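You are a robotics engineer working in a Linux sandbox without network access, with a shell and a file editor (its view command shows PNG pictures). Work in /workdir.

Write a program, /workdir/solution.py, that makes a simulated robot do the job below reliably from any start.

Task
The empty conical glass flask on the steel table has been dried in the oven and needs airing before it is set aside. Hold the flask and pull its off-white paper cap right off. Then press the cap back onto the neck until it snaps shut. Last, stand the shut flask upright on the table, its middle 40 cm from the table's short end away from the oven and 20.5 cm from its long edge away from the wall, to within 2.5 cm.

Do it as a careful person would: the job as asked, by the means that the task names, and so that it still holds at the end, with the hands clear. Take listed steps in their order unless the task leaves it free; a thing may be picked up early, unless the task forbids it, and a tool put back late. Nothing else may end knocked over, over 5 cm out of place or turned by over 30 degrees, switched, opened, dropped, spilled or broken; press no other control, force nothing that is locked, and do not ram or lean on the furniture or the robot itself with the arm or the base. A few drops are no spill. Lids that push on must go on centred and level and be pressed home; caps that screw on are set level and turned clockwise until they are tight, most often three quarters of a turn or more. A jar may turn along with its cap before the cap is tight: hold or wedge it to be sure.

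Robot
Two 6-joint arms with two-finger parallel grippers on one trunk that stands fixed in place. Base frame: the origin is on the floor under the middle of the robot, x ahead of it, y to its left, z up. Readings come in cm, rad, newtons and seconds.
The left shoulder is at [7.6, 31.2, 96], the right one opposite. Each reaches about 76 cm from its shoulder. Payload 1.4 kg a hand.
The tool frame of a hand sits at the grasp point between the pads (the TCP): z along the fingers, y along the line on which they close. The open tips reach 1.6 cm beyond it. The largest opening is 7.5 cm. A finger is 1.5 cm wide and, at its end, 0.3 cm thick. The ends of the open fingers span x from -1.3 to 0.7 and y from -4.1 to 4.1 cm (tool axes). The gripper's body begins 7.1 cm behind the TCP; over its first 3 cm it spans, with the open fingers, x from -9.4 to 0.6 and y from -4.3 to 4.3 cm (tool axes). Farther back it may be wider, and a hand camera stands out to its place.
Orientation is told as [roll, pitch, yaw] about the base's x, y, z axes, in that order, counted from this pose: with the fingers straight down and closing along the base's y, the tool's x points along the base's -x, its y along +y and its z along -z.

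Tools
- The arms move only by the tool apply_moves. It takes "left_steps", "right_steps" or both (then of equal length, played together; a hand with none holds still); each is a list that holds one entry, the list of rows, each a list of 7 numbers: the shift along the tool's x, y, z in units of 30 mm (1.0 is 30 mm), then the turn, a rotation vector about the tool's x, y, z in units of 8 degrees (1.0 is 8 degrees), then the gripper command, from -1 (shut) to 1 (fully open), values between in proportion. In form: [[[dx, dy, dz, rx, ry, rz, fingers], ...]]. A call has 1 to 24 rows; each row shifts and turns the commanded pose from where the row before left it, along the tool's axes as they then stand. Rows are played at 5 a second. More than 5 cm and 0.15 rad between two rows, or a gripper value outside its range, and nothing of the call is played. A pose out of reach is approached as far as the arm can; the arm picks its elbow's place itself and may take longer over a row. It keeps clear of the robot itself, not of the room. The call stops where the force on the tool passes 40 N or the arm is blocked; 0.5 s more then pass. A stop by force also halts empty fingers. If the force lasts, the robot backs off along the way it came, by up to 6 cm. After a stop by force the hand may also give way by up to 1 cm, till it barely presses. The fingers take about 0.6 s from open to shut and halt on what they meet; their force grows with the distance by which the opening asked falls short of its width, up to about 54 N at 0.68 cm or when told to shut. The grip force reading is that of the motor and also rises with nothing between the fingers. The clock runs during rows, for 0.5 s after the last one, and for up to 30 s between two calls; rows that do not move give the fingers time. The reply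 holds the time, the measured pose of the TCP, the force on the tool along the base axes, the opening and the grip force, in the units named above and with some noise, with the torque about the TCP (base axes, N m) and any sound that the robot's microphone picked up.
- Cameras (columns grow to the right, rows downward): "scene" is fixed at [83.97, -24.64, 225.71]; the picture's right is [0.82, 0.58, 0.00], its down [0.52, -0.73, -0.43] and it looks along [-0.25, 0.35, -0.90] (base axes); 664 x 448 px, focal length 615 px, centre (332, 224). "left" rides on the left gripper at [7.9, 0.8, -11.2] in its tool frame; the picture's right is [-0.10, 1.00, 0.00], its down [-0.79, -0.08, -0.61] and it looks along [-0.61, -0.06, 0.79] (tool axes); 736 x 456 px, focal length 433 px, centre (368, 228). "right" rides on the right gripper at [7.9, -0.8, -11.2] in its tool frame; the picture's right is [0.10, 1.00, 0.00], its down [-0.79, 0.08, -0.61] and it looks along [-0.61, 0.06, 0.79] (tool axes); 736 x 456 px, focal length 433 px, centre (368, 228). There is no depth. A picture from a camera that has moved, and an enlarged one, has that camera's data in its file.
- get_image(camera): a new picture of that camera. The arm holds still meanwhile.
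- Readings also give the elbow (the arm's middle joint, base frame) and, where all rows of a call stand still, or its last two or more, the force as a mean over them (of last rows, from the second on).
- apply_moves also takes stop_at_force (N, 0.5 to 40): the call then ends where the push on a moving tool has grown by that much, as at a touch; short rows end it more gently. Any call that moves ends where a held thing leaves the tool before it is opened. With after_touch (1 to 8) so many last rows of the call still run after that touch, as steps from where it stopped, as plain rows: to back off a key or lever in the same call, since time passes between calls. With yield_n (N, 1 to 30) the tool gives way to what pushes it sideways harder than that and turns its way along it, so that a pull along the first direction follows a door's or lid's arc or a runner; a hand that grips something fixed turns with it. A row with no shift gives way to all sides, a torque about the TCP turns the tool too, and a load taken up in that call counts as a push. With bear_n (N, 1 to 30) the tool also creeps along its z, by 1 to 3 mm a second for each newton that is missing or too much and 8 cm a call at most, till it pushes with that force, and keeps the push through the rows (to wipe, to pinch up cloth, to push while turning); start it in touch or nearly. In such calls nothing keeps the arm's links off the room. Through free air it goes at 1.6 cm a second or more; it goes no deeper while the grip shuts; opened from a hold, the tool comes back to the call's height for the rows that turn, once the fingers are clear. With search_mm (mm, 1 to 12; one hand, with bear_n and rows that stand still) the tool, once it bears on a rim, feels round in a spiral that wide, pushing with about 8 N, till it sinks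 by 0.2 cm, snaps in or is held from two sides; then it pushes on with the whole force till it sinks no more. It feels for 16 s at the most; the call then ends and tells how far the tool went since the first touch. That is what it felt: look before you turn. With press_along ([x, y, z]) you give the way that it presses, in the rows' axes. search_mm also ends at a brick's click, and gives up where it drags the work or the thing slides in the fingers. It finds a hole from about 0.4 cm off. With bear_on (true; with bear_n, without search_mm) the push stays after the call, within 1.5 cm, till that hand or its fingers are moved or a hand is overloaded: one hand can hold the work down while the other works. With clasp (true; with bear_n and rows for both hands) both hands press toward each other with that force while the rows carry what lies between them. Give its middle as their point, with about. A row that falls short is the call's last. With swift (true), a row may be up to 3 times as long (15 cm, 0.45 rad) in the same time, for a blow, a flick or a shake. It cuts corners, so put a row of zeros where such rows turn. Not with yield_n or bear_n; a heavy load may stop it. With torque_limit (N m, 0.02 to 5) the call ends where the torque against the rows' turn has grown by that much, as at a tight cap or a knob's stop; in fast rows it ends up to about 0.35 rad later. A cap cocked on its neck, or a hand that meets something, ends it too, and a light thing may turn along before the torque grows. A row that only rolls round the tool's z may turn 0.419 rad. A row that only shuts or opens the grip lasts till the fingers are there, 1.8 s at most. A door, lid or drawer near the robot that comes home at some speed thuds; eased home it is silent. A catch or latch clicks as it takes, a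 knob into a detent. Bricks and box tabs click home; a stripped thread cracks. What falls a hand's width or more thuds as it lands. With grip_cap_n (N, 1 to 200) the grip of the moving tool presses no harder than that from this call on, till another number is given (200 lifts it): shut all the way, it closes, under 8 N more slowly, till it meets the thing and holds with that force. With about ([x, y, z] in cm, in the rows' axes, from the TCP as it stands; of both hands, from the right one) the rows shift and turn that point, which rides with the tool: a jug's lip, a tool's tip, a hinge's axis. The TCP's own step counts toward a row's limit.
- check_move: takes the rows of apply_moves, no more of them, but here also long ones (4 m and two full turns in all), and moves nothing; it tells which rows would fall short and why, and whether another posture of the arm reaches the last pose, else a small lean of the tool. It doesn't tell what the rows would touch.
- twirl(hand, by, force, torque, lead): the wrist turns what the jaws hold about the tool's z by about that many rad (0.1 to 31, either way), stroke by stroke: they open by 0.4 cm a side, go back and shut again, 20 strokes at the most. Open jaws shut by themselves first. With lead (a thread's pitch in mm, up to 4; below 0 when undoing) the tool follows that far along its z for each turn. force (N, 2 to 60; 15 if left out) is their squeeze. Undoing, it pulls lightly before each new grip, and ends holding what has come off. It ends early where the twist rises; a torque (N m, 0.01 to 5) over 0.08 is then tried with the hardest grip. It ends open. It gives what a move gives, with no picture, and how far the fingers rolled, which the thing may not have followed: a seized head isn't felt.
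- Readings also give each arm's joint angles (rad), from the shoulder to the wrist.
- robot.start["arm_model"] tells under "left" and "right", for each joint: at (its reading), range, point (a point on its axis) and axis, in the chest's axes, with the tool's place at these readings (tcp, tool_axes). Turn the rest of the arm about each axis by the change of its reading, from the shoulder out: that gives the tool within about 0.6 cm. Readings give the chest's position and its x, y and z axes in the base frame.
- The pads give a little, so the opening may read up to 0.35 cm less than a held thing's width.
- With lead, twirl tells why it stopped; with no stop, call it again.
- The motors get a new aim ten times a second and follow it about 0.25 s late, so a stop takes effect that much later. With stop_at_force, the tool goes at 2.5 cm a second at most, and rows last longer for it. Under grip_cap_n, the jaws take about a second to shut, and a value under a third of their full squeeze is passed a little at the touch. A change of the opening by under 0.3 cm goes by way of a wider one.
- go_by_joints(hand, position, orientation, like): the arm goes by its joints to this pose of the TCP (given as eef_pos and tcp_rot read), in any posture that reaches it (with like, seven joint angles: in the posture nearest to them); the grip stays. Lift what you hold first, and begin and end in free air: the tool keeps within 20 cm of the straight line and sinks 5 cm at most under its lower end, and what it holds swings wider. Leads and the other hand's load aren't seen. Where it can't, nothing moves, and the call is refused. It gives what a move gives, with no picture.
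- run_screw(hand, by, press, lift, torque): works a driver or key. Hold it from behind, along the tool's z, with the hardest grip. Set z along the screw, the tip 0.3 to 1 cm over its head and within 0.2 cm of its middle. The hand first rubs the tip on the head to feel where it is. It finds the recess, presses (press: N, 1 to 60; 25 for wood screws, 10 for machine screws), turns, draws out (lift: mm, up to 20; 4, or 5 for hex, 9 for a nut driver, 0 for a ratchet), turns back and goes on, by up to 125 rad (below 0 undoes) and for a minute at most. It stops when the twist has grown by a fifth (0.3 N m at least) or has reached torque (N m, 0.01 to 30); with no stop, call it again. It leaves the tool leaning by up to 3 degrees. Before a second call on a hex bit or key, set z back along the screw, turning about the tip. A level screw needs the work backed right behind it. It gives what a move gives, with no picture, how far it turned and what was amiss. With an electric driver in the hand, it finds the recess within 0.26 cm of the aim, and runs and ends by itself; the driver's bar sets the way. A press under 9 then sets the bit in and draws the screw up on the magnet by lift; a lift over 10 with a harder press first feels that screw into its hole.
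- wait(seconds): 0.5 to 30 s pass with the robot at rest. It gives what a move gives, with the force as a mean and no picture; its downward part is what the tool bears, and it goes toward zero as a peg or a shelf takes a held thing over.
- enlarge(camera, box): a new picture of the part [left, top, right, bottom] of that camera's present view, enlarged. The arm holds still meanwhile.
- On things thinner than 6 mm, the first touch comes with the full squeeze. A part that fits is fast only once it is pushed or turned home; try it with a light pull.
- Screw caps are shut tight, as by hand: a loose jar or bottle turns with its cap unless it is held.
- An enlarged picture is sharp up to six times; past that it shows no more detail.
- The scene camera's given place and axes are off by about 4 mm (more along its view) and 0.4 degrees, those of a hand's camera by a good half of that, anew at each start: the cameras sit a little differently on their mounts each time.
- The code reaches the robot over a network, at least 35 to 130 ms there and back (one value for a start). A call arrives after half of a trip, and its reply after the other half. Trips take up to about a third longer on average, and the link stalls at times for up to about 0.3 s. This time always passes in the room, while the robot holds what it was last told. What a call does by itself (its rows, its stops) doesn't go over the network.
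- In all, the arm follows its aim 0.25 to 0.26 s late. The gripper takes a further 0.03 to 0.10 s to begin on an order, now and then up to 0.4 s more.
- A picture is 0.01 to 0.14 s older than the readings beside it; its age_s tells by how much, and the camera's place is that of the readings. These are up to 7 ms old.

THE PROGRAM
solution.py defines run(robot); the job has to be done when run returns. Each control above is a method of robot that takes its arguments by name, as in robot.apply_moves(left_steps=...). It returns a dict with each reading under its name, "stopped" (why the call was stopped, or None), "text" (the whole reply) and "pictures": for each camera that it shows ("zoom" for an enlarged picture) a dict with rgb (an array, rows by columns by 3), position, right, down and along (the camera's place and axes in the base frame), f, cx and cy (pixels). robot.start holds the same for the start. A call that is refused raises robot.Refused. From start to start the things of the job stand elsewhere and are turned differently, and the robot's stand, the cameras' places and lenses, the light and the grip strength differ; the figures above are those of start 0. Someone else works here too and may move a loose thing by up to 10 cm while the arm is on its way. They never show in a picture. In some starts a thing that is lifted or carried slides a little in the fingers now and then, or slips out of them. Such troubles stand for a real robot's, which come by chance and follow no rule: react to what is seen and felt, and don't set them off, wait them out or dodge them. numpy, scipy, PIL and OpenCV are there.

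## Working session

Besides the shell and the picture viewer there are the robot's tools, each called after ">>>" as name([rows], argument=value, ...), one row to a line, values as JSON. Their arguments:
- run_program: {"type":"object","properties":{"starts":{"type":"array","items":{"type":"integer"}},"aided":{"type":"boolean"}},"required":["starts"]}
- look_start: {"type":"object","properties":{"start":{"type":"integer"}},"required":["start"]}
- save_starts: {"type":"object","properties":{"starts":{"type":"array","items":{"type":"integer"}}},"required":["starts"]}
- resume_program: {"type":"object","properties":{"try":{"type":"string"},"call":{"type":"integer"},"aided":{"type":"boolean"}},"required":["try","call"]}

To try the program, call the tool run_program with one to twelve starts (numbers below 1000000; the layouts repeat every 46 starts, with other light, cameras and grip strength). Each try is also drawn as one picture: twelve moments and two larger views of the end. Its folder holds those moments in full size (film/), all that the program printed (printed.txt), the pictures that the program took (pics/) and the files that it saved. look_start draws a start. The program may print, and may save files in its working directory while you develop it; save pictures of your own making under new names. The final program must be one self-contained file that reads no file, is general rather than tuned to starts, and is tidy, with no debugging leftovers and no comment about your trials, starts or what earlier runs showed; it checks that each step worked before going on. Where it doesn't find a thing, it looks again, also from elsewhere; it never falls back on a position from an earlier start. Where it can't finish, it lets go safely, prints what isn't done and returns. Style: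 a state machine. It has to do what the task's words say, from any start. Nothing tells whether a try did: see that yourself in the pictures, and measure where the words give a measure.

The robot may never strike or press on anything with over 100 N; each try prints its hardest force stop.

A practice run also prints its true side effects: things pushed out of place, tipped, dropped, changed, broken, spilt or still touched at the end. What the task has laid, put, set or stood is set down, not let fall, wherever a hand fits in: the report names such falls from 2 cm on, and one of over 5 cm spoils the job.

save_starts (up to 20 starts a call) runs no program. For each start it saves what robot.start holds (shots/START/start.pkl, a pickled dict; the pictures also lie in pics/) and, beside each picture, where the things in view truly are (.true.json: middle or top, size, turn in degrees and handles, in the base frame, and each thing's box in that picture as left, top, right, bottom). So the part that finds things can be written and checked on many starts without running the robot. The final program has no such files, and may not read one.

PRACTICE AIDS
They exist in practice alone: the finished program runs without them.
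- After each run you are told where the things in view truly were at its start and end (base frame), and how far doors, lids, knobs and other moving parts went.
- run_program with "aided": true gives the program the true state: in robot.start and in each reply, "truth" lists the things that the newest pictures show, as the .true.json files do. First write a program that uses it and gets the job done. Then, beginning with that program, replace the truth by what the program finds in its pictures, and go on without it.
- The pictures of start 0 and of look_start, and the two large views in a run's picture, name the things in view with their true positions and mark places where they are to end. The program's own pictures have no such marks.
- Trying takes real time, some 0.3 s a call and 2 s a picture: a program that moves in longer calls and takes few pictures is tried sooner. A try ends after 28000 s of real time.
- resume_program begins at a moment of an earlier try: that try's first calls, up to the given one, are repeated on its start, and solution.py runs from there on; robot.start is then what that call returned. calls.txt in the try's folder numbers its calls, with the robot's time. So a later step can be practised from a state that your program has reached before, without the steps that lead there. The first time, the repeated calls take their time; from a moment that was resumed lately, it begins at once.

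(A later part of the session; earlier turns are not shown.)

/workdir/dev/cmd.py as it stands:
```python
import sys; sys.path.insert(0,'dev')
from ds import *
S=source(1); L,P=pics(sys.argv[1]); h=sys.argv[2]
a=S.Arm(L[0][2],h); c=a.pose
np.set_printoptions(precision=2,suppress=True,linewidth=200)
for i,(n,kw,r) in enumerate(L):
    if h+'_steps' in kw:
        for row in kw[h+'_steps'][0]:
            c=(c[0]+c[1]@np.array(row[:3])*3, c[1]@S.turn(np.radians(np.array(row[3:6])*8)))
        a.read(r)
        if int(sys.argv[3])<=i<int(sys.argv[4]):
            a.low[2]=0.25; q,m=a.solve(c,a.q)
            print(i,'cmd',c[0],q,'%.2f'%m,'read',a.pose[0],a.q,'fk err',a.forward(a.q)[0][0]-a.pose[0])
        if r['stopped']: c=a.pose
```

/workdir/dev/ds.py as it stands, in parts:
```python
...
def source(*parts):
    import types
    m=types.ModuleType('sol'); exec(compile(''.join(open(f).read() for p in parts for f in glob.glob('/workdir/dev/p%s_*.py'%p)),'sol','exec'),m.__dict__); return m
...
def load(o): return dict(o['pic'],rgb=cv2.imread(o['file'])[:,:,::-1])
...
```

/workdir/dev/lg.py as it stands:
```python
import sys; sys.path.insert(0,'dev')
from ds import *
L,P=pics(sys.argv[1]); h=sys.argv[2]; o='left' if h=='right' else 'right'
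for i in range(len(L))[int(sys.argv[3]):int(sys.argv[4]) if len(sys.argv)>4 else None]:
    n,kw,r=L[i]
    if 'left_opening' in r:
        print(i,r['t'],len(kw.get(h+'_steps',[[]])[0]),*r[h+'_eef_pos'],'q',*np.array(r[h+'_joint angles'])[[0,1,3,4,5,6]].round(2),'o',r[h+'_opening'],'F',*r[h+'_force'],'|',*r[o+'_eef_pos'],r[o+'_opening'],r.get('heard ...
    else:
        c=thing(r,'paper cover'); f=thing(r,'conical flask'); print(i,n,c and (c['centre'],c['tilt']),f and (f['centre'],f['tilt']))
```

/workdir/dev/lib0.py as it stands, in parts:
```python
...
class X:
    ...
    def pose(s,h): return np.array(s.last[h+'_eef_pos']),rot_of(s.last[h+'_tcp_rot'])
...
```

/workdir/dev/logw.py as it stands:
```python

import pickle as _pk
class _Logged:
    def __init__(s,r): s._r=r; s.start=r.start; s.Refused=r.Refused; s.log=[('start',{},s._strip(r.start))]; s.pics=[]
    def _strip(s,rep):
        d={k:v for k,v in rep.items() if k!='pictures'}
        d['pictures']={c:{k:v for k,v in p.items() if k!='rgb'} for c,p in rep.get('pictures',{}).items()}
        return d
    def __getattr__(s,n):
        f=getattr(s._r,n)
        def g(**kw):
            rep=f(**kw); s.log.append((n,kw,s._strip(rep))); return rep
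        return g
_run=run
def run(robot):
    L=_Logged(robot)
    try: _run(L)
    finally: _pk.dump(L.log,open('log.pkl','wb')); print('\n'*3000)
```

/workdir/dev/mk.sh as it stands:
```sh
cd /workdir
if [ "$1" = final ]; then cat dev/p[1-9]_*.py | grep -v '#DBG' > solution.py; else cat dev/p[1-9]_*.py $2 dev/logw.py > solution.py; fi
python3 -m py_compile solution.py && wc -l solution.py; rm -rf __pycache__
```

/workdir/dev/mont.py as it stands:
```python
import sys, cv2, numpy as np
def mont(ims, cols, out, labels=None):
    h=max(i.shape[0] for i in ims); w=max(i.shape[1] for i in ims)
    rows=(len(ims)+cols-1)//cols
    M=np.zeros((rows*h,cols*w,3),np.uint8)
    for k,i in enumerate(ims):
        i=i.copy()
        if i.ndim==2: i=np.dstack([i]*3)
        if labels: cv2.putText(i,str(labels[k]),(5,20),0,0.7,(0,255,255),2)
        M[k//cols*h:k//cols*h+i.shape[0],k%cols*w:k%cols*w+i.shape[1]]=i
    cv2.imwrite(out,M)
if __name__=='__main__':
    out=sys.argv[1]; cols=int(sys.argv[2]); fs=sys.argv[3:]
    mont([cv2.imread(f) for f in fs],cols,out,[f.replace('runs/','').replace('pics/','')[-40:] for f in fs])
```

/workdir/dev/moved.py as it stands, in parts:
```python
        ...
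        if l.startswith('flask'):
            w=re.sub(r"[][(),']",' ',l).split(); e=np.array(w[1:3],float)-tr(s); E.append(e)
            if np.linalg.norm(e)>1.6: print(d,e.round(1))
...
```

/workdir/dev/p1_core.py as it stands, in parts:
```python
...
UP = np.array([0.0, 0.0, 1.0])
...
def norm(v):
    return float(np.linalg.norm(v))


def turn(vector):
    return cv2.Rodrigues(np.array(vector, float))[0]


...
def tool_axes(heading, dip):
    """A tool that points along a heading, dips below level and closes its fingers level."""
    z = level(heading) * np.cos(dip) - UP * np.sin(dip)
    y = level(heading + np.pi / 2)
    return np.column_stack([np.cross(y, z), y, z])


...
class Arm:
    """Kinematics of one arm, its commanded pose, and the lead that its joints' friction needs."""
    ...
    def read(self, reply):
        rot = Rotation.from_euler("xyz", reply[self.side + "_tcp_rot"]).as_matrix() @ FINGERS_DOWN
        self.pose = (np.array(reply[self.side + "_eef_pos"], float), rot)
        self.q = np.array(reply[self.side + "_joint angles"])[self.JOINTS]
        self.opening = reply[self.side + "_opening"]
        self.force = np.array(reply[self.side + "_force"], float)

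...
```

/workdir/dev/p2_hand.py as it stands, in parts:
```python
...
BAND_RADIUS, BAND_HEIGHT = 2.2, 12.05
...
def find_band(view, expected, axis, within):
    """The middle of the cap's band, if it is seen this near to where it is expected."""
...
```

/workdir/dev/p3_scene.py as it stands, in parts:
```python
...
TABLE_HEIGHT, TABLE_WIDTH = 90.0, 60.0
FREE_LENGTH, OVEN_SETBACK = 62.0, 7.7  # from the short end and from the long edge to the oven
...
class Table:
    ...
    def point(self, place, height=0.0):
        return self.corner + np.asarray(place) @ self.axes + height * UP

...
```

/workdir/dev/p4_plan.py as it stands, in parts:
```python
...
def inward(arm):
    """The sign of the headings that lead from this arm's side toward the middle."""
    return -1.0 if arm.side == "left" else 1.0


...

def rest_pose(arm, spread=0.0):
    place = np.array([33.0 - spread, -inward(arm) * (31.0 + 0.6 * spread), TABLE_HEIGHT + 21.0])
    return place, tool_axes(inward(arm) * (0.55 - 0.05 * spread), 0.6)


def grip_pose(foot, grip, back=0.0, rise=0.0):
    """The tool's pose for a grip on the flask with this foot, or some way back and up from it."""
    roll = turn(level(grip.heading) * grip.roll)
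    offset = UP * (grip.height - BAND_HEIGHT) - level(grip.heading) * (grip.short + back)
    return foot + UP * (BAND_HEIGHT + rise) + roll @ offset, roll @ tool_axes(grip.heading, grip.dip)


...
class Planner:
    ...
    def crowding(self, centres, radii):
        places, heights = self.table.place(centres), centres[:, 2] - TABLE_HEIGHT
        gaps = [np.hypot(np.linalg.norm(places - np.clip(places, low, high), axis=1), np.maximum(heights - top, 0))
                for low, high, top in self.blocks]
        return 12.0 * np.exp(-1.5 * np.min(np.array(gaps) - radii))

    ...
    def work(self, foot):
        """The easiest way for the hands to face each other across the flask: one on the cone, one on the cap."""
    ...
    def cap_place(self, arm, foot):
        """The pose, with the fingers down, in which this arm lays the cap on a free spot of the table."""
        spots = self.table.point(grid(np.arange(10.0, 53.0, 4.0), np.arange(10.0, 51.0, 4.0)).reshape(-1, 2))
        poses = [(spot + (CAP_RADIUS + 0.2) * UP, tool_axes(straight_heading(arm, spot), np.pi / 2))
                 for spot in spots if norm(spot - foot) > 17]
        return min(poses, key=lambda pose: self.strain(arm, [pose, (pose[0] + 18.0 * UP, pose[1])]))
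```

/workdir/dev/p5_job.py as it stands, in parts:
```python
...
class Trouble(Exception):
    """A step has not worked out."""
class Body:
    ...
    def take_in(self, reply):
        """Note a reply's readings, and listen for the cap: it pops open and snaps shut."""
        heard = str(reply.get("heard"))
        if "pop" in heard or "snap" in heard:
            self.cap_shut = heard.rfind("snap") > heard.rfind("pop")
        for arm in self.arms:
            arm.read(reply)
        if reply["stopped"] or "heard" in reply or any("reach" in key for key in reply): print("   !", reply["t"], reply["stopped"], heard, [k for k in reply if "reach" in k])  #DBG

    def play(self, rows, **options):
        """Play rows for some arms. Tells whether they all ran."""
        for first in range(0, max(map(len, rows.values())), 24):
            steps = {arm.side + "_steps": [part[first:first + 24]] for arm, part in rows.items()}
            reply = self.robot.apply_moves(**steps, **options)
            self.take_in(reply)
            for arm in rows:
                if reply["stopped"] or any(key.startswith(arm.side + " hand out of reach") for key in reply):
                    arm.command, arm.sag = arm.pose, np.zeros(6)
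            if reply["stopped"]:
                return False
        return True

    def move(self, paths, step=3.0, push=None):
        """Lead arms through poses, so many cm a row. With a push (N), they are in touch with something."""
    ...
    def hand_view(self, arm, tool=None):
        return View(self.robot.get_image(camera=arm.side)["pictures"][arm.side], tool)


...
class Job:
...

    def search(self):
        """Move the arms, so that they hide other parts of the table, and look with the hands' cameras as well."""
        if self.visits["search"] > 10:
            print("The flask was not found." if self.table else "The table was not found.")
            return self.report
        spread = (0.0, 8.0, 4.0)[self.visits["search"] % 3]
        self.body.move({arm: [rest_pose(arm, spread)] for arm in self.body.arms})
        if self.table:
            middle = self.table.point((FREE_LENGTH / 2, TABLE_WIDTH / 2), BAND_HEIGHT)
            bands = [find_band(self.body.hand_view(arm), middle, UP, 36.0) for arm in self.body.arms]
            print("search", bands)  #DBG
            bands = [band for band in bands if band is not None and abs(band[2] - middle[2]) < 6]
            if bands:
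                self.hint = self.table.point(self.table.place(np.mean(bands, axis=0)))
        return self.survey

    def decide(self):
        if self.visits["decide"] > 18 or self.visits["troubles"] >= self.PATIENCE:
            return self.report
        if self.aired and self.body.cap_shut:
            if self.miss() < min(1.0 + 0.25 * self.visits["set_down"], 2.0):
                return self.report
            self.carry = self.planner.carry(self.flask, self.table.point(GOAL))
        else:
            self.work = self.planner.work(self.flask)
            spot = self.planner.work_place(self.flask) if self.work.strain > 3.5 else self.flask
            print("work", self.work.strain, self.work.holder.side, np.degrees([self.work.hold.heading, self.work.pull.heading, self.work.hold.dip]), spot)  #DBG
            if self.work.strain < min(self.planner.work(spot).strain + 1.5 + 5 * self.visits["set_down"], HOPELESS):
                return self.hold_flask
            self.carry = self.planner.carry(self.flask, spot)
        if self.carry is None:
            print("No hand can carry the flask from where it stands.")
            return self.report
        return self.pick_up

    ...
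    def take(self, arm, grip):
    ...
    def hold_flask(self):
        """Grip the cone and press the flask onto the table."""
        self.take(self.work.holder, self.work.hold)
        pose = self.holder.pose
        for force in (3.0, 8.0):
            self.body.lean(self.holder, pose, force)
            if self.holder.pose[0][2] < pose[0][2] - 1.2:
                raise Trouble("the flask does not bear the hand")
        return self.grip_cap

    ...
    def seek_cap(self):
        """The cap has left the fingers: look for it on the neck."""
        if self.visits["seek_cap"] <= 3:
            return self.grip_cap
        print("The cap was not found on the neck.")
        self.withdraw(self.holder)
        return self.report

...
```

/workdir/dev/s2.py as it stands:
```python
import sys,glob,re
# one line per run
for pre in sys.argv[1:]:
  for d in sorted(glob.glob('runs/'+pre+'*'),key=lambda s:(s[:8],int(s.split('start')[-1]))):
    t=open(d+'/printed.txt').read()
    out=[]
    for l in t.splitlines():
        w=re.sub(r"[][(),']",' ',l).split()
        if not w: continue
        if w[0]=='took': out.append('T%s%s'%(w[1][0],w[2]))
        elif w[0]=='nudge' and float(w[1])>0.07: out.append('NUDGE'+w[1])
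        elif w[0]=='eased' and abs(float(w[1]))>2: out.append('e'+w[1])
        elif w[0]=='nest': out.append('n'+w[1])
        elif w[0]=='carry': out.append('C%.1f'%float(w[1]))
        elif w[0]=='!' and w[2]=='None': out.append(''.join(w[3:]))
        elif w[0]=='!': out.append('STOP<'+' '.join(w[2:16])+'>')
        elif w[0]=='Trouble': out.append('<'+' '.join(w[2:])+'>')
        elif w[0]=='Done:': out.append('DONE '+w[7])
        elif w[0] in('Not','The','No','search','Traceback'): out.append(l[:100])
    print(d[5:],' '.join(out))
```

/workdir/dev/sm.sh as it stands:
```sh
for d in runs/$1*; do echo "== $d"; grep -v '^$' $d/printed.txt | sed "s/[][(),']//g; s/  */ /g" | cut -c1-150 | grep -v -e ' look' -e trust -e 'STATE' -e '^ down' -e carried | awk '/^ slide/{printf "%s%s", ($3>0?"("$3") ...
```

>>> run_program(starts=[5,29,3,7,11,15,12,35,19,24], aided=true)

```text
start 5: the program ran to its end; ended at 128 s after 117 calls; force stops 0; side effects: none; picture: runs/027_start5/film.png
truly, at the start (base frame, cm): conical flask middle [55.1, 2.5, 97.1], turned -90.0 degrees; prep table top top [90.0, 12.4, 90.0], turned 0.0 degrees; sample box lid middle [60.8, 30.0, 94.1], turned -180.0 degrees; sample box middle [60.8, 30.0, 92.3], turned -180.0 degrees; paper cover middle [55.1, 2.5, 102.7], turned -90.0 degrees; petri dish middle [40.0, 0.0, 90.7], turned -180.0 degrees; oven flex middle [88.3, 42.7, 104.2]
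truly, at the end (base frame, cm): conical flask middle [69.6, 3.0, 97.1], turned -155.0 degrees; prep table top top [90.0, 12.4, 90.0], turned 0.0 degrees; sample box lid middle [60.8, 30.0, 94.1], turned -180.0 degrees; sample box middle [60.8, 30.0, 92.3], turned -180.0 degrees; petri dish middle [40.0, 0.0, 90.7], turned -180.0 degrees

start 29: the program ran to its end; ended at 10 s after 14 calls; force stops 0; side effects: none; picture: runs/027_start29/film.png
truly, at the start (base frame, cm): conical flask middle [75.6, -4.5, 97.1], turned -72.0 degrees; prep table top top [82.4, -20.0, 90.0], turned -90.0 degrees; petri dish middle [70.0, 30.0, 90.7], turned 90.0 degrees
truly, at the end (base frame, cm): conical flask middle [75.6, -4.5, 97.1], turned -72.0 degrees; prep table top top [82.4, -20.0, 90.0], turned -90.0 degrees; lab oven door middle [64.1, -47.3, 125.5], turned to 0.0 degrees (shut 0.0, open 110.0); petri dish middle [70.0, 30.0, 90.7], turned 90.0 degrees
truly, parts that move: lab oven door turns from 0 (shut) to 110 (open) degrees: 0 at the start, 0 to 0 on the way, 0 at the end

start 3: the program ran to its end; ended at 83 s after 57 calls; force stops 0; side effects: none; picture: runs/027_start3/film.png
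truly, at the start (base frame, cm): conical flask middle [54.2, 2.7, 97.1], turned 78.0 degrees; prep table top top [90.0, 12.4, 90.0], turned 0.0 degrees; sample box lid middle [61.4, 30.0, 94.1], turned -180.0 degrees; sample box middle [61.4, 30.0, 92.3], turned -180.0 degrees; paper cover middle [54.2, 2.7, 102.7], turned 78.0 degrees; petri dish middle [40.0, 0.0, 90.7], turned -180.0 degrees; oven flex middle [88.3, 42.7, 104.2]
truly, at the end (base frame, cm): conical flask middle [54.0, 2.4, 97.1], turned 79.0 degrees; prep table top top [90.0, 12.4, 90.0], turned 0.0 degrees; paper cover middle [40.1, -7.6, 92.5], turned -78.0 degrees; petri dish middle [40.0, 0.0, 90.7], turned -179.0 degrees; sample box lid middle [61.4, 30.0, 94.1], turned -180.0 degrees; sample box middle [61.4, 30.0, 92.3], turned -180.0 degrees

start 7: the program ran to its end; ended at 83 s after 50 calls; force stops 0; side effects: none; picture: runs/027_start7/film.png
truly, at the start (base frame, cm): conical flask middle [57.2, -0.3, 97.1], turned -143.0 degrees; prep table top top [77.4, -35.0, 90.0], turned -90.0 degrees; petri dish middle [65.0, 15.0, 90.7], turned 90.0 degrees; paper cover middle [57.2, -0.3, 102.7], turned -143.0 degrees
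truly, at the end (base frame, cm): conical flask middle [57.4, -0.4, 97.1], turned -143.0 degrees; prep table top top [77.4, -35.0, 90.0], turned -90.0 degrees; paper cover middle [59.3, 17.6, 92.3], turned -98.0 degrees; petri dish middle [65.9, 14.8, 90.7], turned 89.0 degrees; lab oven door middle [59.1, -62.3, 125.5], turned to 0.0 degrees (shut 0.0, open 110.0); sample box lid middle [95.0, -5.3, 94.1], turned 90.0 degrees
truly, parts that move: lab oven door turns from 0 (shut) to 110 (open) degrees: 0 at the start, 0 to 0 on the way, 0 at the end

start 11: the program ran to its end; ended at 180 s after 130 calls; force stops 0; side effects: none; picture: runs/027_start11/film.png
truly, at the start (base frame, cm): conical flask middle [54.5, -2.6, 97.1], turned -131.0 degrees; prep table top top [90.0, 12.4, 90.0], turned 0.0 degrees; sample box lid middle [65.0, 19.3, 94.1], turned -180.0 degrees; sample box middle [65.0, 19.3, 92.3], turned -180.0 degrees; petri dish middle [40.0, 0.0, 90.7], turned -180.0 degrees; paper cover middle [54.5, -2.6, 102.7], turned -131.0 degrees; oven flex middle [88.3, 42.7, 104.2]
truly, at the end (base frame, cm): conical flask middle [68.9, 2.4, 97.1], turned -85.0 degrees; prep table top top [90.0, 12.4, 90.0], turned 0.0 degrees; sample box lid middle [65.0, 19.3, 94.1], turned -180.0 degrees; petri dish middle [40.0, 0.0, 90.7], turned -180.0 degrees; sample box middle [65.0, 19.3, 92.3], turned -180.0 degrees

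start 15: the program ran to its end; ended at 152 s after 112 calls; force stops 0; side effects: none; picture: runs/027_start15/film.png
truly, at the start (base frame, cm): conical flask middle [59.7, 8.3, 97.1], turned 112.0 degrees; prep table top top [90.0, 22.4, 90.0], turned 0.0 degrees; petri dish middle [40.0, 10.0, 90.7], turned -180.0 degrees; sample box lid middle [65.0, 36.9, 94.1], turned -180.0 degrees; sample box middle [65.0, 36.9, 92.3], turned -180.0 degrees
truly, at the end (base frame, cm): conical flask middle [69.3, 13.9, 97.1], turned -173.0 degrees; prep table top top [90.0, 22.4, 90.0], turned 0.0 degrees; petri dish middle [40.0, 10.0, 90.7], turned -180.0 degrees; sample box lid middle [65.0, 36.9, 94.1], turned -180.0 degrees; sample box middle [65.0, 36.9, 92.3], turned -180.0 degrees; paper cover middle [69.3, 13.9, 102.7], turned -172.0 degrees

start 12: the program ran to its end; ended at 93 s after 69 calls; force stops 0; side effects: none; picture: runs/027_start12/film.png
truly, at the start (base frame, cm): conical flask middle [51.9, 7.8, 97.1], turned 75.0 degrees; prep table top top [90.0, 12.4, 90.0], turned 0.0 degrees; sample box lid middle [68.8, 30.0, 94.1], turned -180.0 degrees; paper cover middle [51.9, 7.8, 102.7], turned 75.0 degrees; sample box middle [68.8, 30.0, 92.3], turned -180.0 degrees; petri dish middle [40.0, 0.0, 90.7], turned -180.0 degrees; oven flex middle [88.3, 42.7, 104.2]
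truly, at the end (base frame, cm): conical flask middle [51.9, 7.8, 97.1], turned 75.0 degrees; prep table top top [90.0, 12.4, 90.0], turned 0.0 degrees; paper cover middle [50.7, 25.5, 92.3], turned 120.0 degrees; petri dish middle [40.0, 0.0, 90.7], turned -180.0 degrees; sample box lid middle [68.8, 30.0, 94.1], turned -180.0 degrees; sample box middle [68.8, 30.0, 92.3], turned -180.0 degrees

start 35: the program ran to its end; ended at 96 s after 63 calls; force stops 0; side effects: none; picture: runs/027_start35/film.png
truly, at the start (base frame, cm): conical flask middle [43.5, 20.5, 97.1], turned 173.0 degrees; prep table top top [90.0, 22.4, 90.0], turned 0.0 degrees; paper cover middle [43.5, 20.5, 102.7], turned 173.0 degrees; petri dish middle [40.0, 10.0, 90.7], turned -180.0 degrees; sample box lid middle [65.0, 46.9, 94.1], turned 180.0 degrees; sample box middle [65.0, 46.9, 92.3], turned -180.0 degrees
truly, at the end (base frame, cm): conical flask middle [43.3, 20.3, 97.1], turned 173.0 degrees; prep table top top [90.0, 22.4, 90.0], turned 0.0 degrees; petri dish middle [40.0, 10.0, 90.7], turned 180.0 degrees; paper cover middle [42.7, 1.5, 92.3], turned -166.0 degrees; sample box lid middle [65.0, 46.9, 94.1], turned 180.0 degrees; sample box middle [65.0, 46.9, 92.3], turned -180.0 degrees

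start 19: the program ran to its end; ended at 122 s after 90 calls; force stops 0; side effects: none; picture: runs/027_start19/film.png
truly, at the start (base frame, cm): conical flask middle [53.5, 9.1, 97.1], turned -142.0 degrees; prep table top top [90.0, 22.4, 90.0], turned 0.0 degrees; petri dish middle [40.0, 10.0, 90.7], turned -180.0 degrees; sample box lid middle [65.0, 44.6, 94.1], turned -180.0 degrees; sample box middle [65.0, 44.6, 92.3], turned -180.0 degrees; paper cover middle [53.5, 9.1, 102.7], turned -142.0 degrees
truly, at the end (base frame, cm): conical flask middle [69.7, 12.8, 97.1], turned -82.0 degrees; prep table top top [90.0, 22.4, 90.0], turned 0.0 degrees; petri dish middle [40.0, 10.0, 90.7], turned -180.0 degrees; sample box lid middle [65.0, 44.6, 94.1], turned -180.0 degrees; sample box middle [65.0, 44.6, 92.3], turned -180.0 degrees; paper cover middle [69.7, 12.8, 102.7], turned -82.0 degrees

start 24: the program ran to its end; ended at 183 s after 154 calls; force stops 0; side effects: none; picture: runs/027_start24/film.png
truly, at the start (base frame, cm): conical flask middle [62.4, -23.6, 97.1], turned -171.0 degrees; prep table top top [77.4, -35.0, 90.0], turned -90.0 degrees; paper cover middle [62.4, -23.6, 102.7], turned -171.0 degrees; petri dish middle [65.0, 15.0, 90.7], turned 90.0 degrees
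truly, at the end (base frame, cm): conical flask middle [66.6, -15.3, 97.1], turned 134.0 degrees; prep table top top [77.4, -35.0, 90.0], turned -90.0 degrees; paper cover middle [66.6, -15.3, 102.7], turned 134.0 degrees; petri dish middle [65.0, 15.0, 90.7], turned 90.0 degrees; lab oven door middle [59.1, -62.3, 125.5], turned to 0.0 degrees (shut 0.0, open 110.0)
truly, parts that move: lab oven door turns from 0 (shut) to 110 (open) degrees: 0 at the start, 0 to 0 on the way, 0 at the end
```

```bash
cd /workdir && python3 dev/s2.py 027
```

```text
027_start3 No mode lay Tr5.97 NUDGE0.25 pop Not done: the cap is not snapped shut; the flask does not stand at its place.
027_start5 No mode search STOP<stopped in row 4 left hand : the arm was blocked; the commanded pose> search [array([58.24, -1.34, 96.72]), array([ 55.8 ,   3.57, 102.44])] e-3.7 e-3.7 Tr5.61 e4.6 e6.1 pop n3.45 snap C1.6 search [None, None] search [None, None] STOP<stopped in row 4 left hand : the arm was blocked; the commanded pose> search [None, None] search [None, None] search [None, None] STOP<stopped in row 4 left hand : the arm was blocked; the commanded pose> search [None, None] search [None, None] search [None, None] search [None, None] The flask was not found. Not done: the flask does not stand at its place.
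027_start7 No mode lay Tr5.57 pop Not done: the cap is not snapped shut; the flask does not stand at its place.
027_start11 No mode moved <pick_up: the flask is not where it was seen> Tr5.63 pop STOP<stopped in row 3 left hand : the held thing left the tool; the> <pull_cap: the cap slipped out of the fingers> n2.88 snap C1.7 <carry_over: the right hand did not get to its place> Tl5.32 C1.3 DONE 0.9
027_start12 No mode slipnest Tl5.71 pop <enter_cap: test slip> <grip_cap: the flask is not where it was seen> <grip_cap: the flask is not where it was seen> <grip_cap: the flask is not where it was seen> The cap was not found on the neck. thud Not done: the cap is not snapped shut; the flask does not stand at its place.
027_start15 No mode moved2 <pick_up: the flask is not where it was seen> Tr5.52 C0.8 Tl5.99 pop n3.39 snap C1.2 DONE 0.8
027_start19 No mode sliplevel Tl5.46 pop n3.40 <enter_cap: test slip> snap C1.3 DONE 0.4
027_start24 No mode search search [None, None] search [None, array([ 65.44, -23.33, 103.21])] Tr5.45 C0.5 search [array([ 52.3 ,  -9.11, 101.66]), array([ 52.89,  -6.24, 102.6 ])] Tr5.77 pop n3.30 snap C1.1 search [None, None] search [None, array([ 77.76, -11.89, 102.34])] Tr5.55 C0.7 search [None, array([ 70.32, -14.46, 103.29])] DONE 1.3
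027_start29 No mode blind search [None, None] search [None, None] search [None, array([ 82.38,  -0.14, 100.91])] No hand can carry the flask from where it stands. Not done: the cap has not been pulled off; the flask does not stand at its place.
027_start35 No mode drop Tl5.68 pop thud <air_flask: test slip> <grip_cap: the flask is not where it was seen> <grip_cap: the flask is not where it was seen> <grip_cap: the flask is not where it was seen> The cap was not found on the neck. Not done: the cap is not snapped shut; the flask does not stand at its place.
```

```bash
cd /workdir && sh dev/sm.sh 027_start11; python3 dev/lg.py 027_start11 left 30 62 | cut -c1-170
```

```text
== runs/027_start11
No mode moved
flask 55.6 5.53 90. 26.72 22.84
work 3.6946964560497144 left -80. 92. 17.19 51. 6. 90.
Trouble in pick_up: the flask is not where it was seen
flask 53.6 -2.47 90. 24.77 14.82
work 2.4278131965674943 right 92. -84. 17.19 53.6 -2.47 90. 
 eased -1.9
 eased -1.9
 took right 5.63 54.78 -2.41 89.71 3.5541645933370543
 eased 1.5
 eased 1.5
 nudge 0.01
 cap 4.53 53.89 -2.96 90.58 -0.5996582264383625 0.24 0.05 -0.08 0.34 0.6 1.45 -0.31 0.49 -0.14
 seat read 0. 0. 0. band 2.18 -0.04 -0.05 true -0.1 0. 0. 0 0 54.2 -2.6 97.1
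pop 0.39 (1.5)1.18 1.37 
 ! 53.9 stopped in row 3 left hand: the held thing left the tool; the commanded pose is now the measured one None 
(1.5)2.81 
Trouble in pull_cap: the cap slipped out of the fingers
 eased 1.5
 eased 1.5
 nudge 0.00
 cap 4.56 53.8 -2.79 90.64 -1.0460933309708111 0.16 -0.01 -0.22 0.34 0.6 1.47 -0.32 0.48 -0.14
 seat read 0. 0. -0.32 band 1.9 -0.07 -0.02 true 0. 0. 0.3 1 0 54.1 -2.6 97.1
0.27 0.64 (1.5)2.03 2.75 3.33 4.07 4.77 
 aired read -0.9 5.72 8.77 band 1.65 -0.1 0.42 true -1. 5.4 9.3 2 0 54.1 -2.6 97.1
 hover read -0.01 0.12 5.31 band 1.77 -0.07 0.2 true -0.1 0. 5.9 1 0 54.1 -2.6 97.1
 nest 2.88
 level read 0.27 0.16 1.82 band 1.97 -0.07 -0.07 true 0. 0. 2.4 1 0 54.2 -2.8 97.1
1.30 0.80 0.28 -0.53 snap -0.67 
 pressed read -0.05 -0.05 -0.67 band 1.84 -0.09 0.06 true 0. 0. 0. 0 0 54.2 -2.8 97.1
 carry 1.7378408790102642 70.05 3.18 89.71 90.13 27.8 17.19 0
Trouble in carry_over: the right hand did not get to its place
flask 53.87 -1.62 90. 25.03 15.67
 eased 0.0
 eased 0.0
 took left 5.32 54.9 -2.05 90.56 -1.532168021407803
 carry 1.2727323950780083 69.89 2.69 90.56 -57.45 -11.14 20.05 0
 leg 5.32 -0.21 0.1 -0.09
 leg 5.32 -0. -0.07 0.25
 leg 5.32 -0.07 -0.13 0.08
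flask 68.2 2.55 90. 39.34 19.91
Done: the flask is aired shut and 0.9 cm from its place.
30 41.9 1 53.49 1.74 104.47 q 0.26 0.54 1.55 -0.32 0.4 -0.18 o 7.48 F 2.0 -0.7 -2.4 | 54.53 -3.26 96.82 5.63  
31 42.7 1 53.34 1.53 104.47 q 0.27 0.54 1.56 -0.32 0.4 -0.18 o 7.48 F 5.3 -0.7 0.1 | 54.54 -3.27 96.82 5.63  
32 44.2 5 53.61 -2.48 104.57 q 0.34 0.59 1.48 -0.33 0.48 -0.15 o 7.48 F -6.1 3.6 0.1 | 54.54 -3.27 96.82 5.63  
33 45.0 1 53.9 -2.42 104.58 q 0.34 0.6 1.46 -0.3 0.48 -0.15 o 7.48 F -6.6 2.1 -0.6 | 54.53 -3.27 96.82 5.63  
34 47.3 1 54.08 -2.41 104.5 q 0.34 0.6 1.45 -0.31 0.49 -0.14 o 4.53 F -0.1 1.5 0.5 | 54.45 -3.2 96.81 5.6  
35 48.2 2 54.06 -2.43 104.54 q 0.34 0.6 1.45 -0.31 0.49 -0.14 o 4.53 F -0.4 -0.2 -1.0 | 54.45 -3.2 96.81 5.6  
36 get_image ([54.1, -2.6, 102.7], 0) ([54.2, -2.6, 97.1], 0)
37 49.5 3 54.08 -2.4 104.93 q 0.34 0.6 1.43 -0.26 0.49 -0.15 o 4.53 F -3.0 1.5 -2.6 | 54.45 -3.2 96.81 5.6 pop 
38 50.6 3 54.09 -2.49 105.72 q 0.34 0.6 1.41 -0.25 0.48 -0.14 o 4.53 F -0.7 -0.4 -3.5 | 54.45 -3.21 96.81 5.6  
39 51.8 3 54.11 -2.5 105.91 q 0.34 0.6 1.39 -0.22 0.48 -0.13 o 4.53 F -1.4 1.7 -2.8 | 54.45 -3.21 96.81 5.6  
40 53.9 3 54.21 -2.48 107.65 q 0.34 0.58 1.38 -0.24 0.48 -0.13 o 0.01 F -2.6 0.9 -1.6 | 54.44 -3.13 97.11 5.6  stopped in row 3 (left hand): the held thing left the tool;
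41 55.0 0 54.22 -2.47 107.64 q 0.34 0.58 1.38 -0.24 0.49 -0.13 o 0.01 F -0.9 0.5 -0.4 | 54.48 -3.17 97.05 5.6  
42 56.0 2 54.21 -2.47 107.65 q 0.34 0.58 1.38 -0.24 0.49 -0.13 o 0.01 F -0.3 -0.6 -0.3 | 54.48 -3.17 97.05 5.6  
43 57.1 1 54.22 -2.46 107.65 q 0.34 0.58 1.38 -0.24 0.49 -0.13 o 7.45 F 0.6 0.3 -1.3 | 54.48 -3.17 97.05 5.6  
44 59.7 10 48.89 8.15 109.7 q 0.2 0.09 1.97 -0.39 0.68 -0.09 o 7.45 F 7.2 -1.6 1.4 | 54.47 -3.17 97.04 5.6  
45 62.2 10 32.57 31.03 111.26 q -0.38 -0.46 1.86 1.02 0.85 -0.65 o 7.45 F -1.8 -1.3 -5.6 | 54.47 -3.17 97.04 5.6  
46 64.6 9 45.45 10.73 103.01 q 0.28 0.1 1.74 0.5 0.97 -0.49 o 7.45 F -6.1 1.8 -2.6 | 54.47 -3.17 97.05 5.6  
47 get_image ([54.2, -2.6, 102.8], 0) ([54.2, -2.6, 97.1], 0)
48 67.1 7 51.81 5.95 99.27 q 0.25 0.5 1.47 0.41 0.61 -0.67 o 7.45 F -10.4 -0.6 -2.5 | 54.47 -3.17 97.05 5.6  
49 67.9 1 51.96 5.8 99.87 q 0.25 0.5 1.45 0.42 0.6 -0.67 o 7.45 F -6.3 -0.4 -1.8 | 54.47 -3.17 97.05 5.6  
50 get_image ([54.2, -2.6, 102.8], 0) ([54.2, -2.6, 97.1], 0)
51 70.5 8 53.61 2.2 105.11 q 0.25 0.53 1.54 -0.3 0.39 -0.17 o 7.45 F 2.6 0.3 3.1 | 54.47 -3.17 97.05 5.6  
52 get_image ([54.2, -2.6, 102.8], 0) ([54.2, -2.6, 97.1], 0)
53 71.4 1 53.28 1.72 104.61 q 0.26 0.53 1.56 -0.31 0.4 -0.17 o 7.45 F 4.5 -0.9 1.1 | 54.47 -3.17 97.05 5.6  
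54 73.0 5 53.74 -2.32 104.57 q 0.34 0.6 1.47 -0.32 0.48 -0.13 o 7.45 F -6.2 3.9 -0.1 | 54.47 -3.17 97.05 5.6  
55 75.0 1 53.93 -2.3 104.42 q 0.34 0.6 1.47 -0.32 0.48 -0.14 o 4.56 F -2.6 2.2 0.5 | 54.4 -3.14 97.06 5.63  
56 76.0 2 53.95 -2.3 104.47 q 0.34 0.6 1.46 -0.31 0.48 -0.14 o 4.56 F -4.8 1.6 0.0 | 54.4 -3.14 97.06 5.63  
57 get_image ([54.1, -2.6, 103.0], 1) ([54.1, -2.6, 97.1], 0)
58 77.4 3 53.96 -2.26 105.06 q 0.34 0.6 1.43 -0.26 0.48 -0.14 o 4.56 F -0.9 0.5 -3.4 | 54.4 -3.15 97.06 5.63  
59 78.5 3 53.99 -2.24 105.43 q 0.34 0.59 1.42 -0.25 0.48 -0.14 o 4.56 F 0.8 -1.7 -4.4 | 54.4 -3.14 97.06 5.63  
60 79.7 3 54.01 -2.33 106.83 q 0.34 0.58 1.4 -0.24 0.48 -0.14 o 4.56 F -1.6 0.2 -3.5 | 54.41 -3.16 97.07 5.63  
61 80.8 3 54.05 -2.28 107.55 q 0.34 0.58 1.36 -0.18 0.49 -0.14 o 4.56 F -0.3 0.6 -2.8 | 54.41 -3.16 97.07 5.63  
```

```bash
cd /workdir && python3 dev/lg.py 027_start11 right 86 104 | cut -c1-130; python3 dev/cmd.py 027_start11 right 88 100 | sed "s/[][(),']//g; s/  */ /g"
```

```text
86 119.1 0 54.44 -3.24 97.09 q 0.24 0.81 1.08 0.63 0.36 -0.84 o 5.63 F -0.1 0.8 0.2 | 33.11 31.17 111.35 7.47  
87 120.1 2 54.47 -2.82 100.02 q 0.24 0.75 1.13 0.5 0.3 -0.8 o 5.63 F 1.2 0.5 -2.9 | 33.11 31.17 111.36 7.47  
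88 122.0 5 54.33 -2.63 102.48 q 0.24 0.74 1.06 0.57 0.29 -0.81 o 5.63 F -8.1 -1.6 -3.2 | 33.11 31.17 111.36 7.47  
89 124.0 7 54.21 -3.0 100.26 q 0.24 0.78 1.04 0.66 0.33 -0.86 o 5.63 F -6.3 -0.6 -1.9 | 33.11 31.18 111.37 7.47  
90 125.2 3 54.32 -3.06 99.99 q 0.24 0.78 1.04 0.66 0.34 -0.85 o 5.63 F -7.7 -0.9 -2.7 | 33.11 31.18 111.38 7.47  
91 126.3 3 54.56 -3.11 99.9 q 0.24 0.78 1.03 0.66 0.35 -0.85 o 5.63 F -3.4 -0.4 -1.3 | 33.11 31.18 111.38 7.47  
92 127.4 0 54.56 -3.1 99.91 q 0.24 0.78 1.03 0.66 0.35 -0.85 o 5.63 F -3.3 -0.2 -0.9 | 33.11 31.18 111.39 7.47  
93 128.2 0 54.56 -3.1 99.9 q 0.24 0.78 1.03 0.66 0.35 -0.85 o 5.63 F -2.4 -0.7 -0.5 | 33.04 30.98 111.24 7.47  
94 130.1 7 54.65 -2.54 101.11 q 0.24 0.74 1.15 0.44 0.29 -0.8 o 5.63 F -0.4 -0.9 0.8 | 33.04 30.98 111.23 7.47  
95 132.5 9 54.41 -2.6 99.8 q 0.24 0.74 1.18 0.43 0.29 -0.79 o 5.63 F -6.8 -0.5 -1.2 | 33.04 30.97 111.22 7.47  
96 134.5 7 54.39 -2.7 99.15 q 0.24 0.75 1.16 0.47 0.31 -0.8 o 5.63 F -1.6 -0.9 -0.6 | 33.03 30.97 111.22 7.47  
97 136.0 5 54.41 -2.94 97.9 q 0.24 0.77 1.16 0.5 0.33 -0.82 o 5.63 F -5.3 -0.8 -2.1 | 33.03 30.97 111.21 7.47  
98 137.2 3 54.45 -2.99 97.21 q 0.24 0.78 1.17 0.5 0.35 -0.81 o 5.63 F -3.7 0.5 -0.7 | 33.03 30.96 111.21 7.47  
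99 138.2 2 54.53 -2.63 100.14 q 0.24 0.74 1.19 0.38 0.28 -0.76 o 5.63 F 5.4 0.1 -1.3 | 33.01 31.02 111.23 7.47  
100 139.6 1 54.46 -2.64 99.83 q 0.24 0.74 1.19 0.4 0.29 -0.77 o 7.49 F -2.8 -0.9 -1.1 | 33.01 30.98 111.22 7.47  
101 142.6 12 49.59 -13.91 107.03 q 0.03 0.16 2.0 -0.44 0.4 -0.23 o 7.49 F 5.3 0.2 0.9 | 33.01 30.98 111.21 7.47  
102 144.9 9 32.16 -32.25 109.77 q -0.55 -0.46 1.96 1.01 0.62 -0.8 o 7.49 F 1.0 2.2 -3.6 | 33.0 30.98 111.2 7.47  
103 get_image ([54.8, -1.7, 102.7], 0) ([54.8, -1.7, 97.1], 0)
88 cmd 54.49 -3.19 98.09 0.24 0.82 1.02 0.7 0.37 -0.86 0.00 read 54.33 -2.63 102.48 0.24 0.74 1.06 0.57 0.29 -0.81 fk err -0. -0.04 -0.04
89 cmd 54.22 -3.63 96.13 0.25 0.84 1.02 0.75 0.41 -0.88 0.00 read 54.21 -3. 100.26 0.24 0.78 1.04 0.66 0.33 -0.85 fk err -0.01 0.03 0.01
90 cmd 54.37 -3.76 95.74 0.24 0.85 1.01 0.75 0.42 -0.87 0.00 read 54.32 -3.06 99.99 0.24 0.78 1.04 0.66 0.34 -0.85 fk err 0. 0.03 0.02
91 cmd 54.44 -3.77 95.46 0.24 0.85 1.01 0.75 0.43 -0.87 0.00 read 54.56 -3.11 99.9 0.24 0.79 1.03 0.66 0.35 -0.85 fk err 0.02 -0.03 0.06
94 cmd 54.51 -3.16 96.49 0.24 0.8 1.14 0.55 0.35 -0.85 0.00 read 54.65 -2.54 101.11 0.24 0.73 1.15 0.44 0.29 -0.8 fk err 0.05 -0.02 -0.01
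95 cmd 54.5 -3.34 95.71 0.24 0.81 1.14 0.57 0.37 -0.85 0.00 read 54.41 -2.6 99.8 0.24 0.74 1.18 0.43 0.29 -0.79 fk err 0.03 -0.02 0.02
96 cmd 54.38 -3.53 94.73 0.24 0.82 1.14 0.58 0.39 -0.85 0.00 read 54.39 -2.7 99.15 0.24 0.75 1.16 0.47 0.31 -0.8 fk err 0.02 0.01 0.02
97 cmd 54.32 -3.88 93.76 0.24 0.83 1.15 0.59 0.4 -0.85 0.00 read 54.41 -2.94 97.9 0.24 0.77 1.16 0.5 0.33 -0.82 fk err 0.02 -0. -0.03
98 cmd 54.07 -3.95 92.8 0.24 0.84 1.15 0.6 0.42 -0.85 0.00 read 54.45 -2.99 97.21 0.24 0.78 1.17 0.5 0.35 -0.81 fk err -0. 0.02 0.03
99 cmd 54.4 -3.12 97.07 0.24 0.78 1.17 0.51 0.34 -0.82 0.00 read 54.53 -2.63 100.14 0.24 0.74 1.19 0.38 0.28 -0.76 fk err 0.03 0.06 0.02
```

```bash
cd /workdir && python3 - <<'E'
import pickle,glob
from collections import Counter
L=pickle.load(open('runs/024_start69/log.pkl','rb'))
base=set(L[110][2])
for i in (111,112,113,114,143): print(i,[k for k in L[i][2] if k not in base],[l for l in L[i][2]['text'].splitlines() if not l.startswith(('left_','right_','chest','t:'))])
L=pickle.load(open('runs/027_start11/log.pkl','rb'))
for i in (39,40,41,42): print(i,L[i][2]['right_force'],[l for l in L[i][2]['text'].splitlines() if not l.startswith(('left_','right_','chest','t:'))])
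import re
c=Counter()
for f in glob.glob('runs/02*/log.pkl'):
    for n,kw,r in pickle.load(open(f,'rb')):
        if n in('apply_moves','wait'):
            for l in r['text'].splitlines():
                if not l.startswith(('left_','right_','chest','t:','truth')): c[re.sub(r'[-0-9.]+','N',l)[:230]]+=1
for k,v in c.most_common(): print(v,k)
E
```

```text
111 [] ["right joints allow a turn about the tool's z of: [1.92, -2.094]"]
112 [] ["right joints allow a turn about the tool's z of: [1.92, -2.094]"]
113 [] ["right joints allow a turn about the tool's z of: [1.92, -2.094]"]
114 ['stops so far', 'stopped in row 5 (right hand)'] ["right joints allow a turn about the tool's z of: [1.92, -2.094]", 'stops so far: 1, the hardest at 40 N', 'stopped in row 5 (right hand): the force on the tool passed its limit at 40 N (the readings are from after the stop); the commanded pose is now the measured one']
143 ['stops so far'] ["right joints allow a turn about the tool's z of: [1.92, -2.094]", 'stops so far: 1, the hardest at 40 N']
39 [1.0, 0.4, 6.4] ["left joints allow a turn about the tool's z of: [1.92, -2.094]"]
40 [1.0, 0.2, -0.9] ["left joints allow a turn about the tool's z of: [1.92, -2.094]", 'stopped in row 3 (left hand): the held thing left the tool; the commanded pose is now the measured one']
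41 [0.2, -0.6, -0.3] []
42 [-0.4, 0.4, -1.0] ["left joints allow a turn about the tool's z of: [1.92, -2.094]"]
2936 right joints allow a turn about the tool's z of: [N, N]
2391 left joints allow a turn about the tool's z of: [N, N]
155 stops so far: N
99 stops so far: N, the hardest at N N
68 heard: pop
64 heard: snap
4 the right wrist leant on something, up to N N
4 stopped in row N (right hand): the arm was blocked (hand on something outside); the commanded pose is now the measured one
4 the left forearm leant on something, up to N N
3 stopped in row N (left hand): the held thing left the tool; the commanded pose is now the measured one
3 stopped in row N (right hand): the arm was blocked; the commanded pose is now the measured one
3 stopped in row N (right hand): the force on the tool passed its limit at N N (the readings are from after the stop); the commanded pose is now the measured one
3 stopped in row N (left hand): the arm was blocked; the commanded pose is now the measured one
2 the right forearm leant on something, up to N N
2 heard: thud
1 stopped in row N (right hand): the held thing left the tool; the commanded pose is now the measured one
1 stopped in row N (right hand): the arm was blocked (forearm on something outside); the commanded pose is now the measured one
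1 right hand out of reach, approached as far as the arm can: row N (row N: the arm can't take that pose from this posture; short by N cm and N rad)
```

```bash
cd /workdir && cat > dev/leant.py <<'E'
import pickle,glob,sys,numpy as np
sys.path.insert(0,'dev')
from ds import source
S=source(1)
for pre in sys.argv[1:]:
  for f in sorted(glob.glob('runs/%s*/log.pkl'%pre)):
    L=pickle.load(open(f,'rb')); A={h:S.Arm(L[0][2],h) for h in S.SIDES}; C={h:A[h].pose for h in A}; bad=[]
    for i,(n,kw,r) in enumerate(L):
        if n not in('apply_moves','wait'): continue
        for l in r['text'].splitlines():
            if 'leant' in l: print(f[5:-8],i,l,r['left_eef_pos' if 'left' in l else 'right_eef_pos'])
        for h,a in A.items():
            c=C[h]
            for row in kw.get(h+'_steps',[[]])[0]: c=(c[0]+c[1]@np.array(row[:3])*3, c[1]@S.turn(np.radians(np.array(row[3:6])*8)))
            a.read(r); C[h]=c=a.pose if r['stopped'] else c
            dz=a.pose[0][2]-c[0][2]
            if abs(dz)>2.2 and a.force[2]*np.sign(dz)<0: bad.append('%s#%d %.1f'%(h[0],i,dz))
    if bad: print(f[5:-8],'FLOAT',bad[:6])
E
python3 dev/leant.py 02
```

```text
020_start29 FLOAT ['l#120 2.6']
021_start12 FLOAT ['r#35 -3.1', 'l#146 -2.3']
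023_start16 38 the right forearm leant on something, up to 23 N [57.95, -9.88, 96.41]
023_start16 39 the right wrist leant on something, up to 34 N [58.11, -9.38, 96.83]
023_start16 41 the right wrist leant on something, up to 13 N [58.24, -9.46, 97.3]
023_start16 43 the right forearm leant on something, up to 22 N [57.63, -9.84, 96.07]
023_start16 44 the right wrist leant on something, up to 10 N [57.67, -9.88, 96.66]
023_start16 46 the right wrist leant on something, up to 5 N [49.68, -13.45, 102.65]
023_start16 FLOAT ['r#118 -2.6']
024_start69 FLOAT ['r#112 3.3', 'r#113 4.3', 'r#143 2.4', 'r#148 3.7']
024_start75 FLOAT ['r#44 -2.6']
024_start87 FLOAT ['l#21 -2.2']
027_start15 FLOAT ['r#27 -2.2']
027_start5 3 the left forearm leant on something, up to 17 N [25.54, 35.18, 111.14]
027_start5 90 the left forearm leant on something, up to 17 N [25.54, 35.3, 111.18]
027_start5 102 the left forearm leant on something, up to 25 N [25.14, 35.36, 111.48]
027_start5 114 the left forearm leant on something, up to 7 N [24.72, 35.55, 111.27]
```

```bash
cd /workdir && python3 - <<'E'
p='dev/p4_plan.py'; s=open(p).read()
a=s.index("def rest_pose("); b=s.index("def grip_pose(")
s=s[:a]+'''def rest_pose(arm, ahead=0.0):
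    """A pose well above the flask, at the arm's own side or so far ahead of there."""
    place = np.array([33.0 + ahead, -inward(arm) * (31.0 - 0.7 * ahead), TABLE_HEIGHT + 21.0 + 0.15 * ahead])
    return place, tool_axes(inward(arm) * 0.55, 0.6 + 0.015 * ahead)


'''+s[b:]
s=s.replace("for spot in spots if norm(spot - foot) > 17]","for spot in spots if norm(spot - foot) > 17 and self.crowding(spot[None], 7.0) < 0.5]")
open(p,'w').write(s)
p='dev/p5_job.py'; s=open(p).read()
s=s.replace('''            for arm in rows:
                if reply["stopped"] or any''','''            for arm in self.arms:
                if reply["stopped"] or any''')
a=s.index("    def search(self"); b=s.index("    def decide(self")
s=s[:a]+'''    def search(self):
        """Look with the hands' cameras from over the table, and leave the arms where they hide other parts of it."""
        round_ = self.visits["search"]
        if round_ > 9:
            print("The flask was not found." if self.table else "The table was not found.")
            return self.report
        if self.table:
            self.body.move({arm: [rest_pose(arm, (2.0, 16.0, 9.0)[round_ % 3])] for arm in self.body.arms})
            middle, nearest = self.table.point((FREE_LENGTH / 2, TABLE_WIDTH / 2), BAND_HEIGHT), np.inf
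            for arm in self.body.arms:
                band = find_band(self.body.hand_view(arm), middle, UP, 36.0)
                print("search", band)  #DBG
                if band is not None and abs(band[2] - middle[2]) < 6 and norm(band - arm.pose[0]) < nearest:
                    self.hint, nearest = self.table.point(self.table.place(band)), norm(band - arm.pose[0])
        self.body.move({arm: [rest_pose(arm, (3.0, 0.0, -2.0)[round_ % 3])] for arm in self.body.arms})
        return self.survey

'''+s[b:]
s=s.replace('''        """Grip the cone and press the flask onto the table."""
        self.take(self.work.holder, self.work.hold)
        pose = self.holder.pose
''','''        self.take(self.work.holder, self.work.hold)
        return self.press_flask

    def press_flask(self):
        """Press the flask onto the table, so that it stays there when the cap is pulled."""
        pose = self.holder.pose
''')
s=s.replace('''        if self.visits["seek_cap"] <= 3:
            return self.grip_cap''','''        if self.visits["seek_cap"] <= 3:
            return self.press_flask''')
s=s.replace('''            print("No hand can carry the flask from where it stands.")
            return self.report
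''','''            raise Trouble("no hand can carry the flask from where it is seen")
''')
open(p,'w').write(s)
E
sh dev/mk.sh dev dev/x7.py
```

```text
1140 solution.py
```

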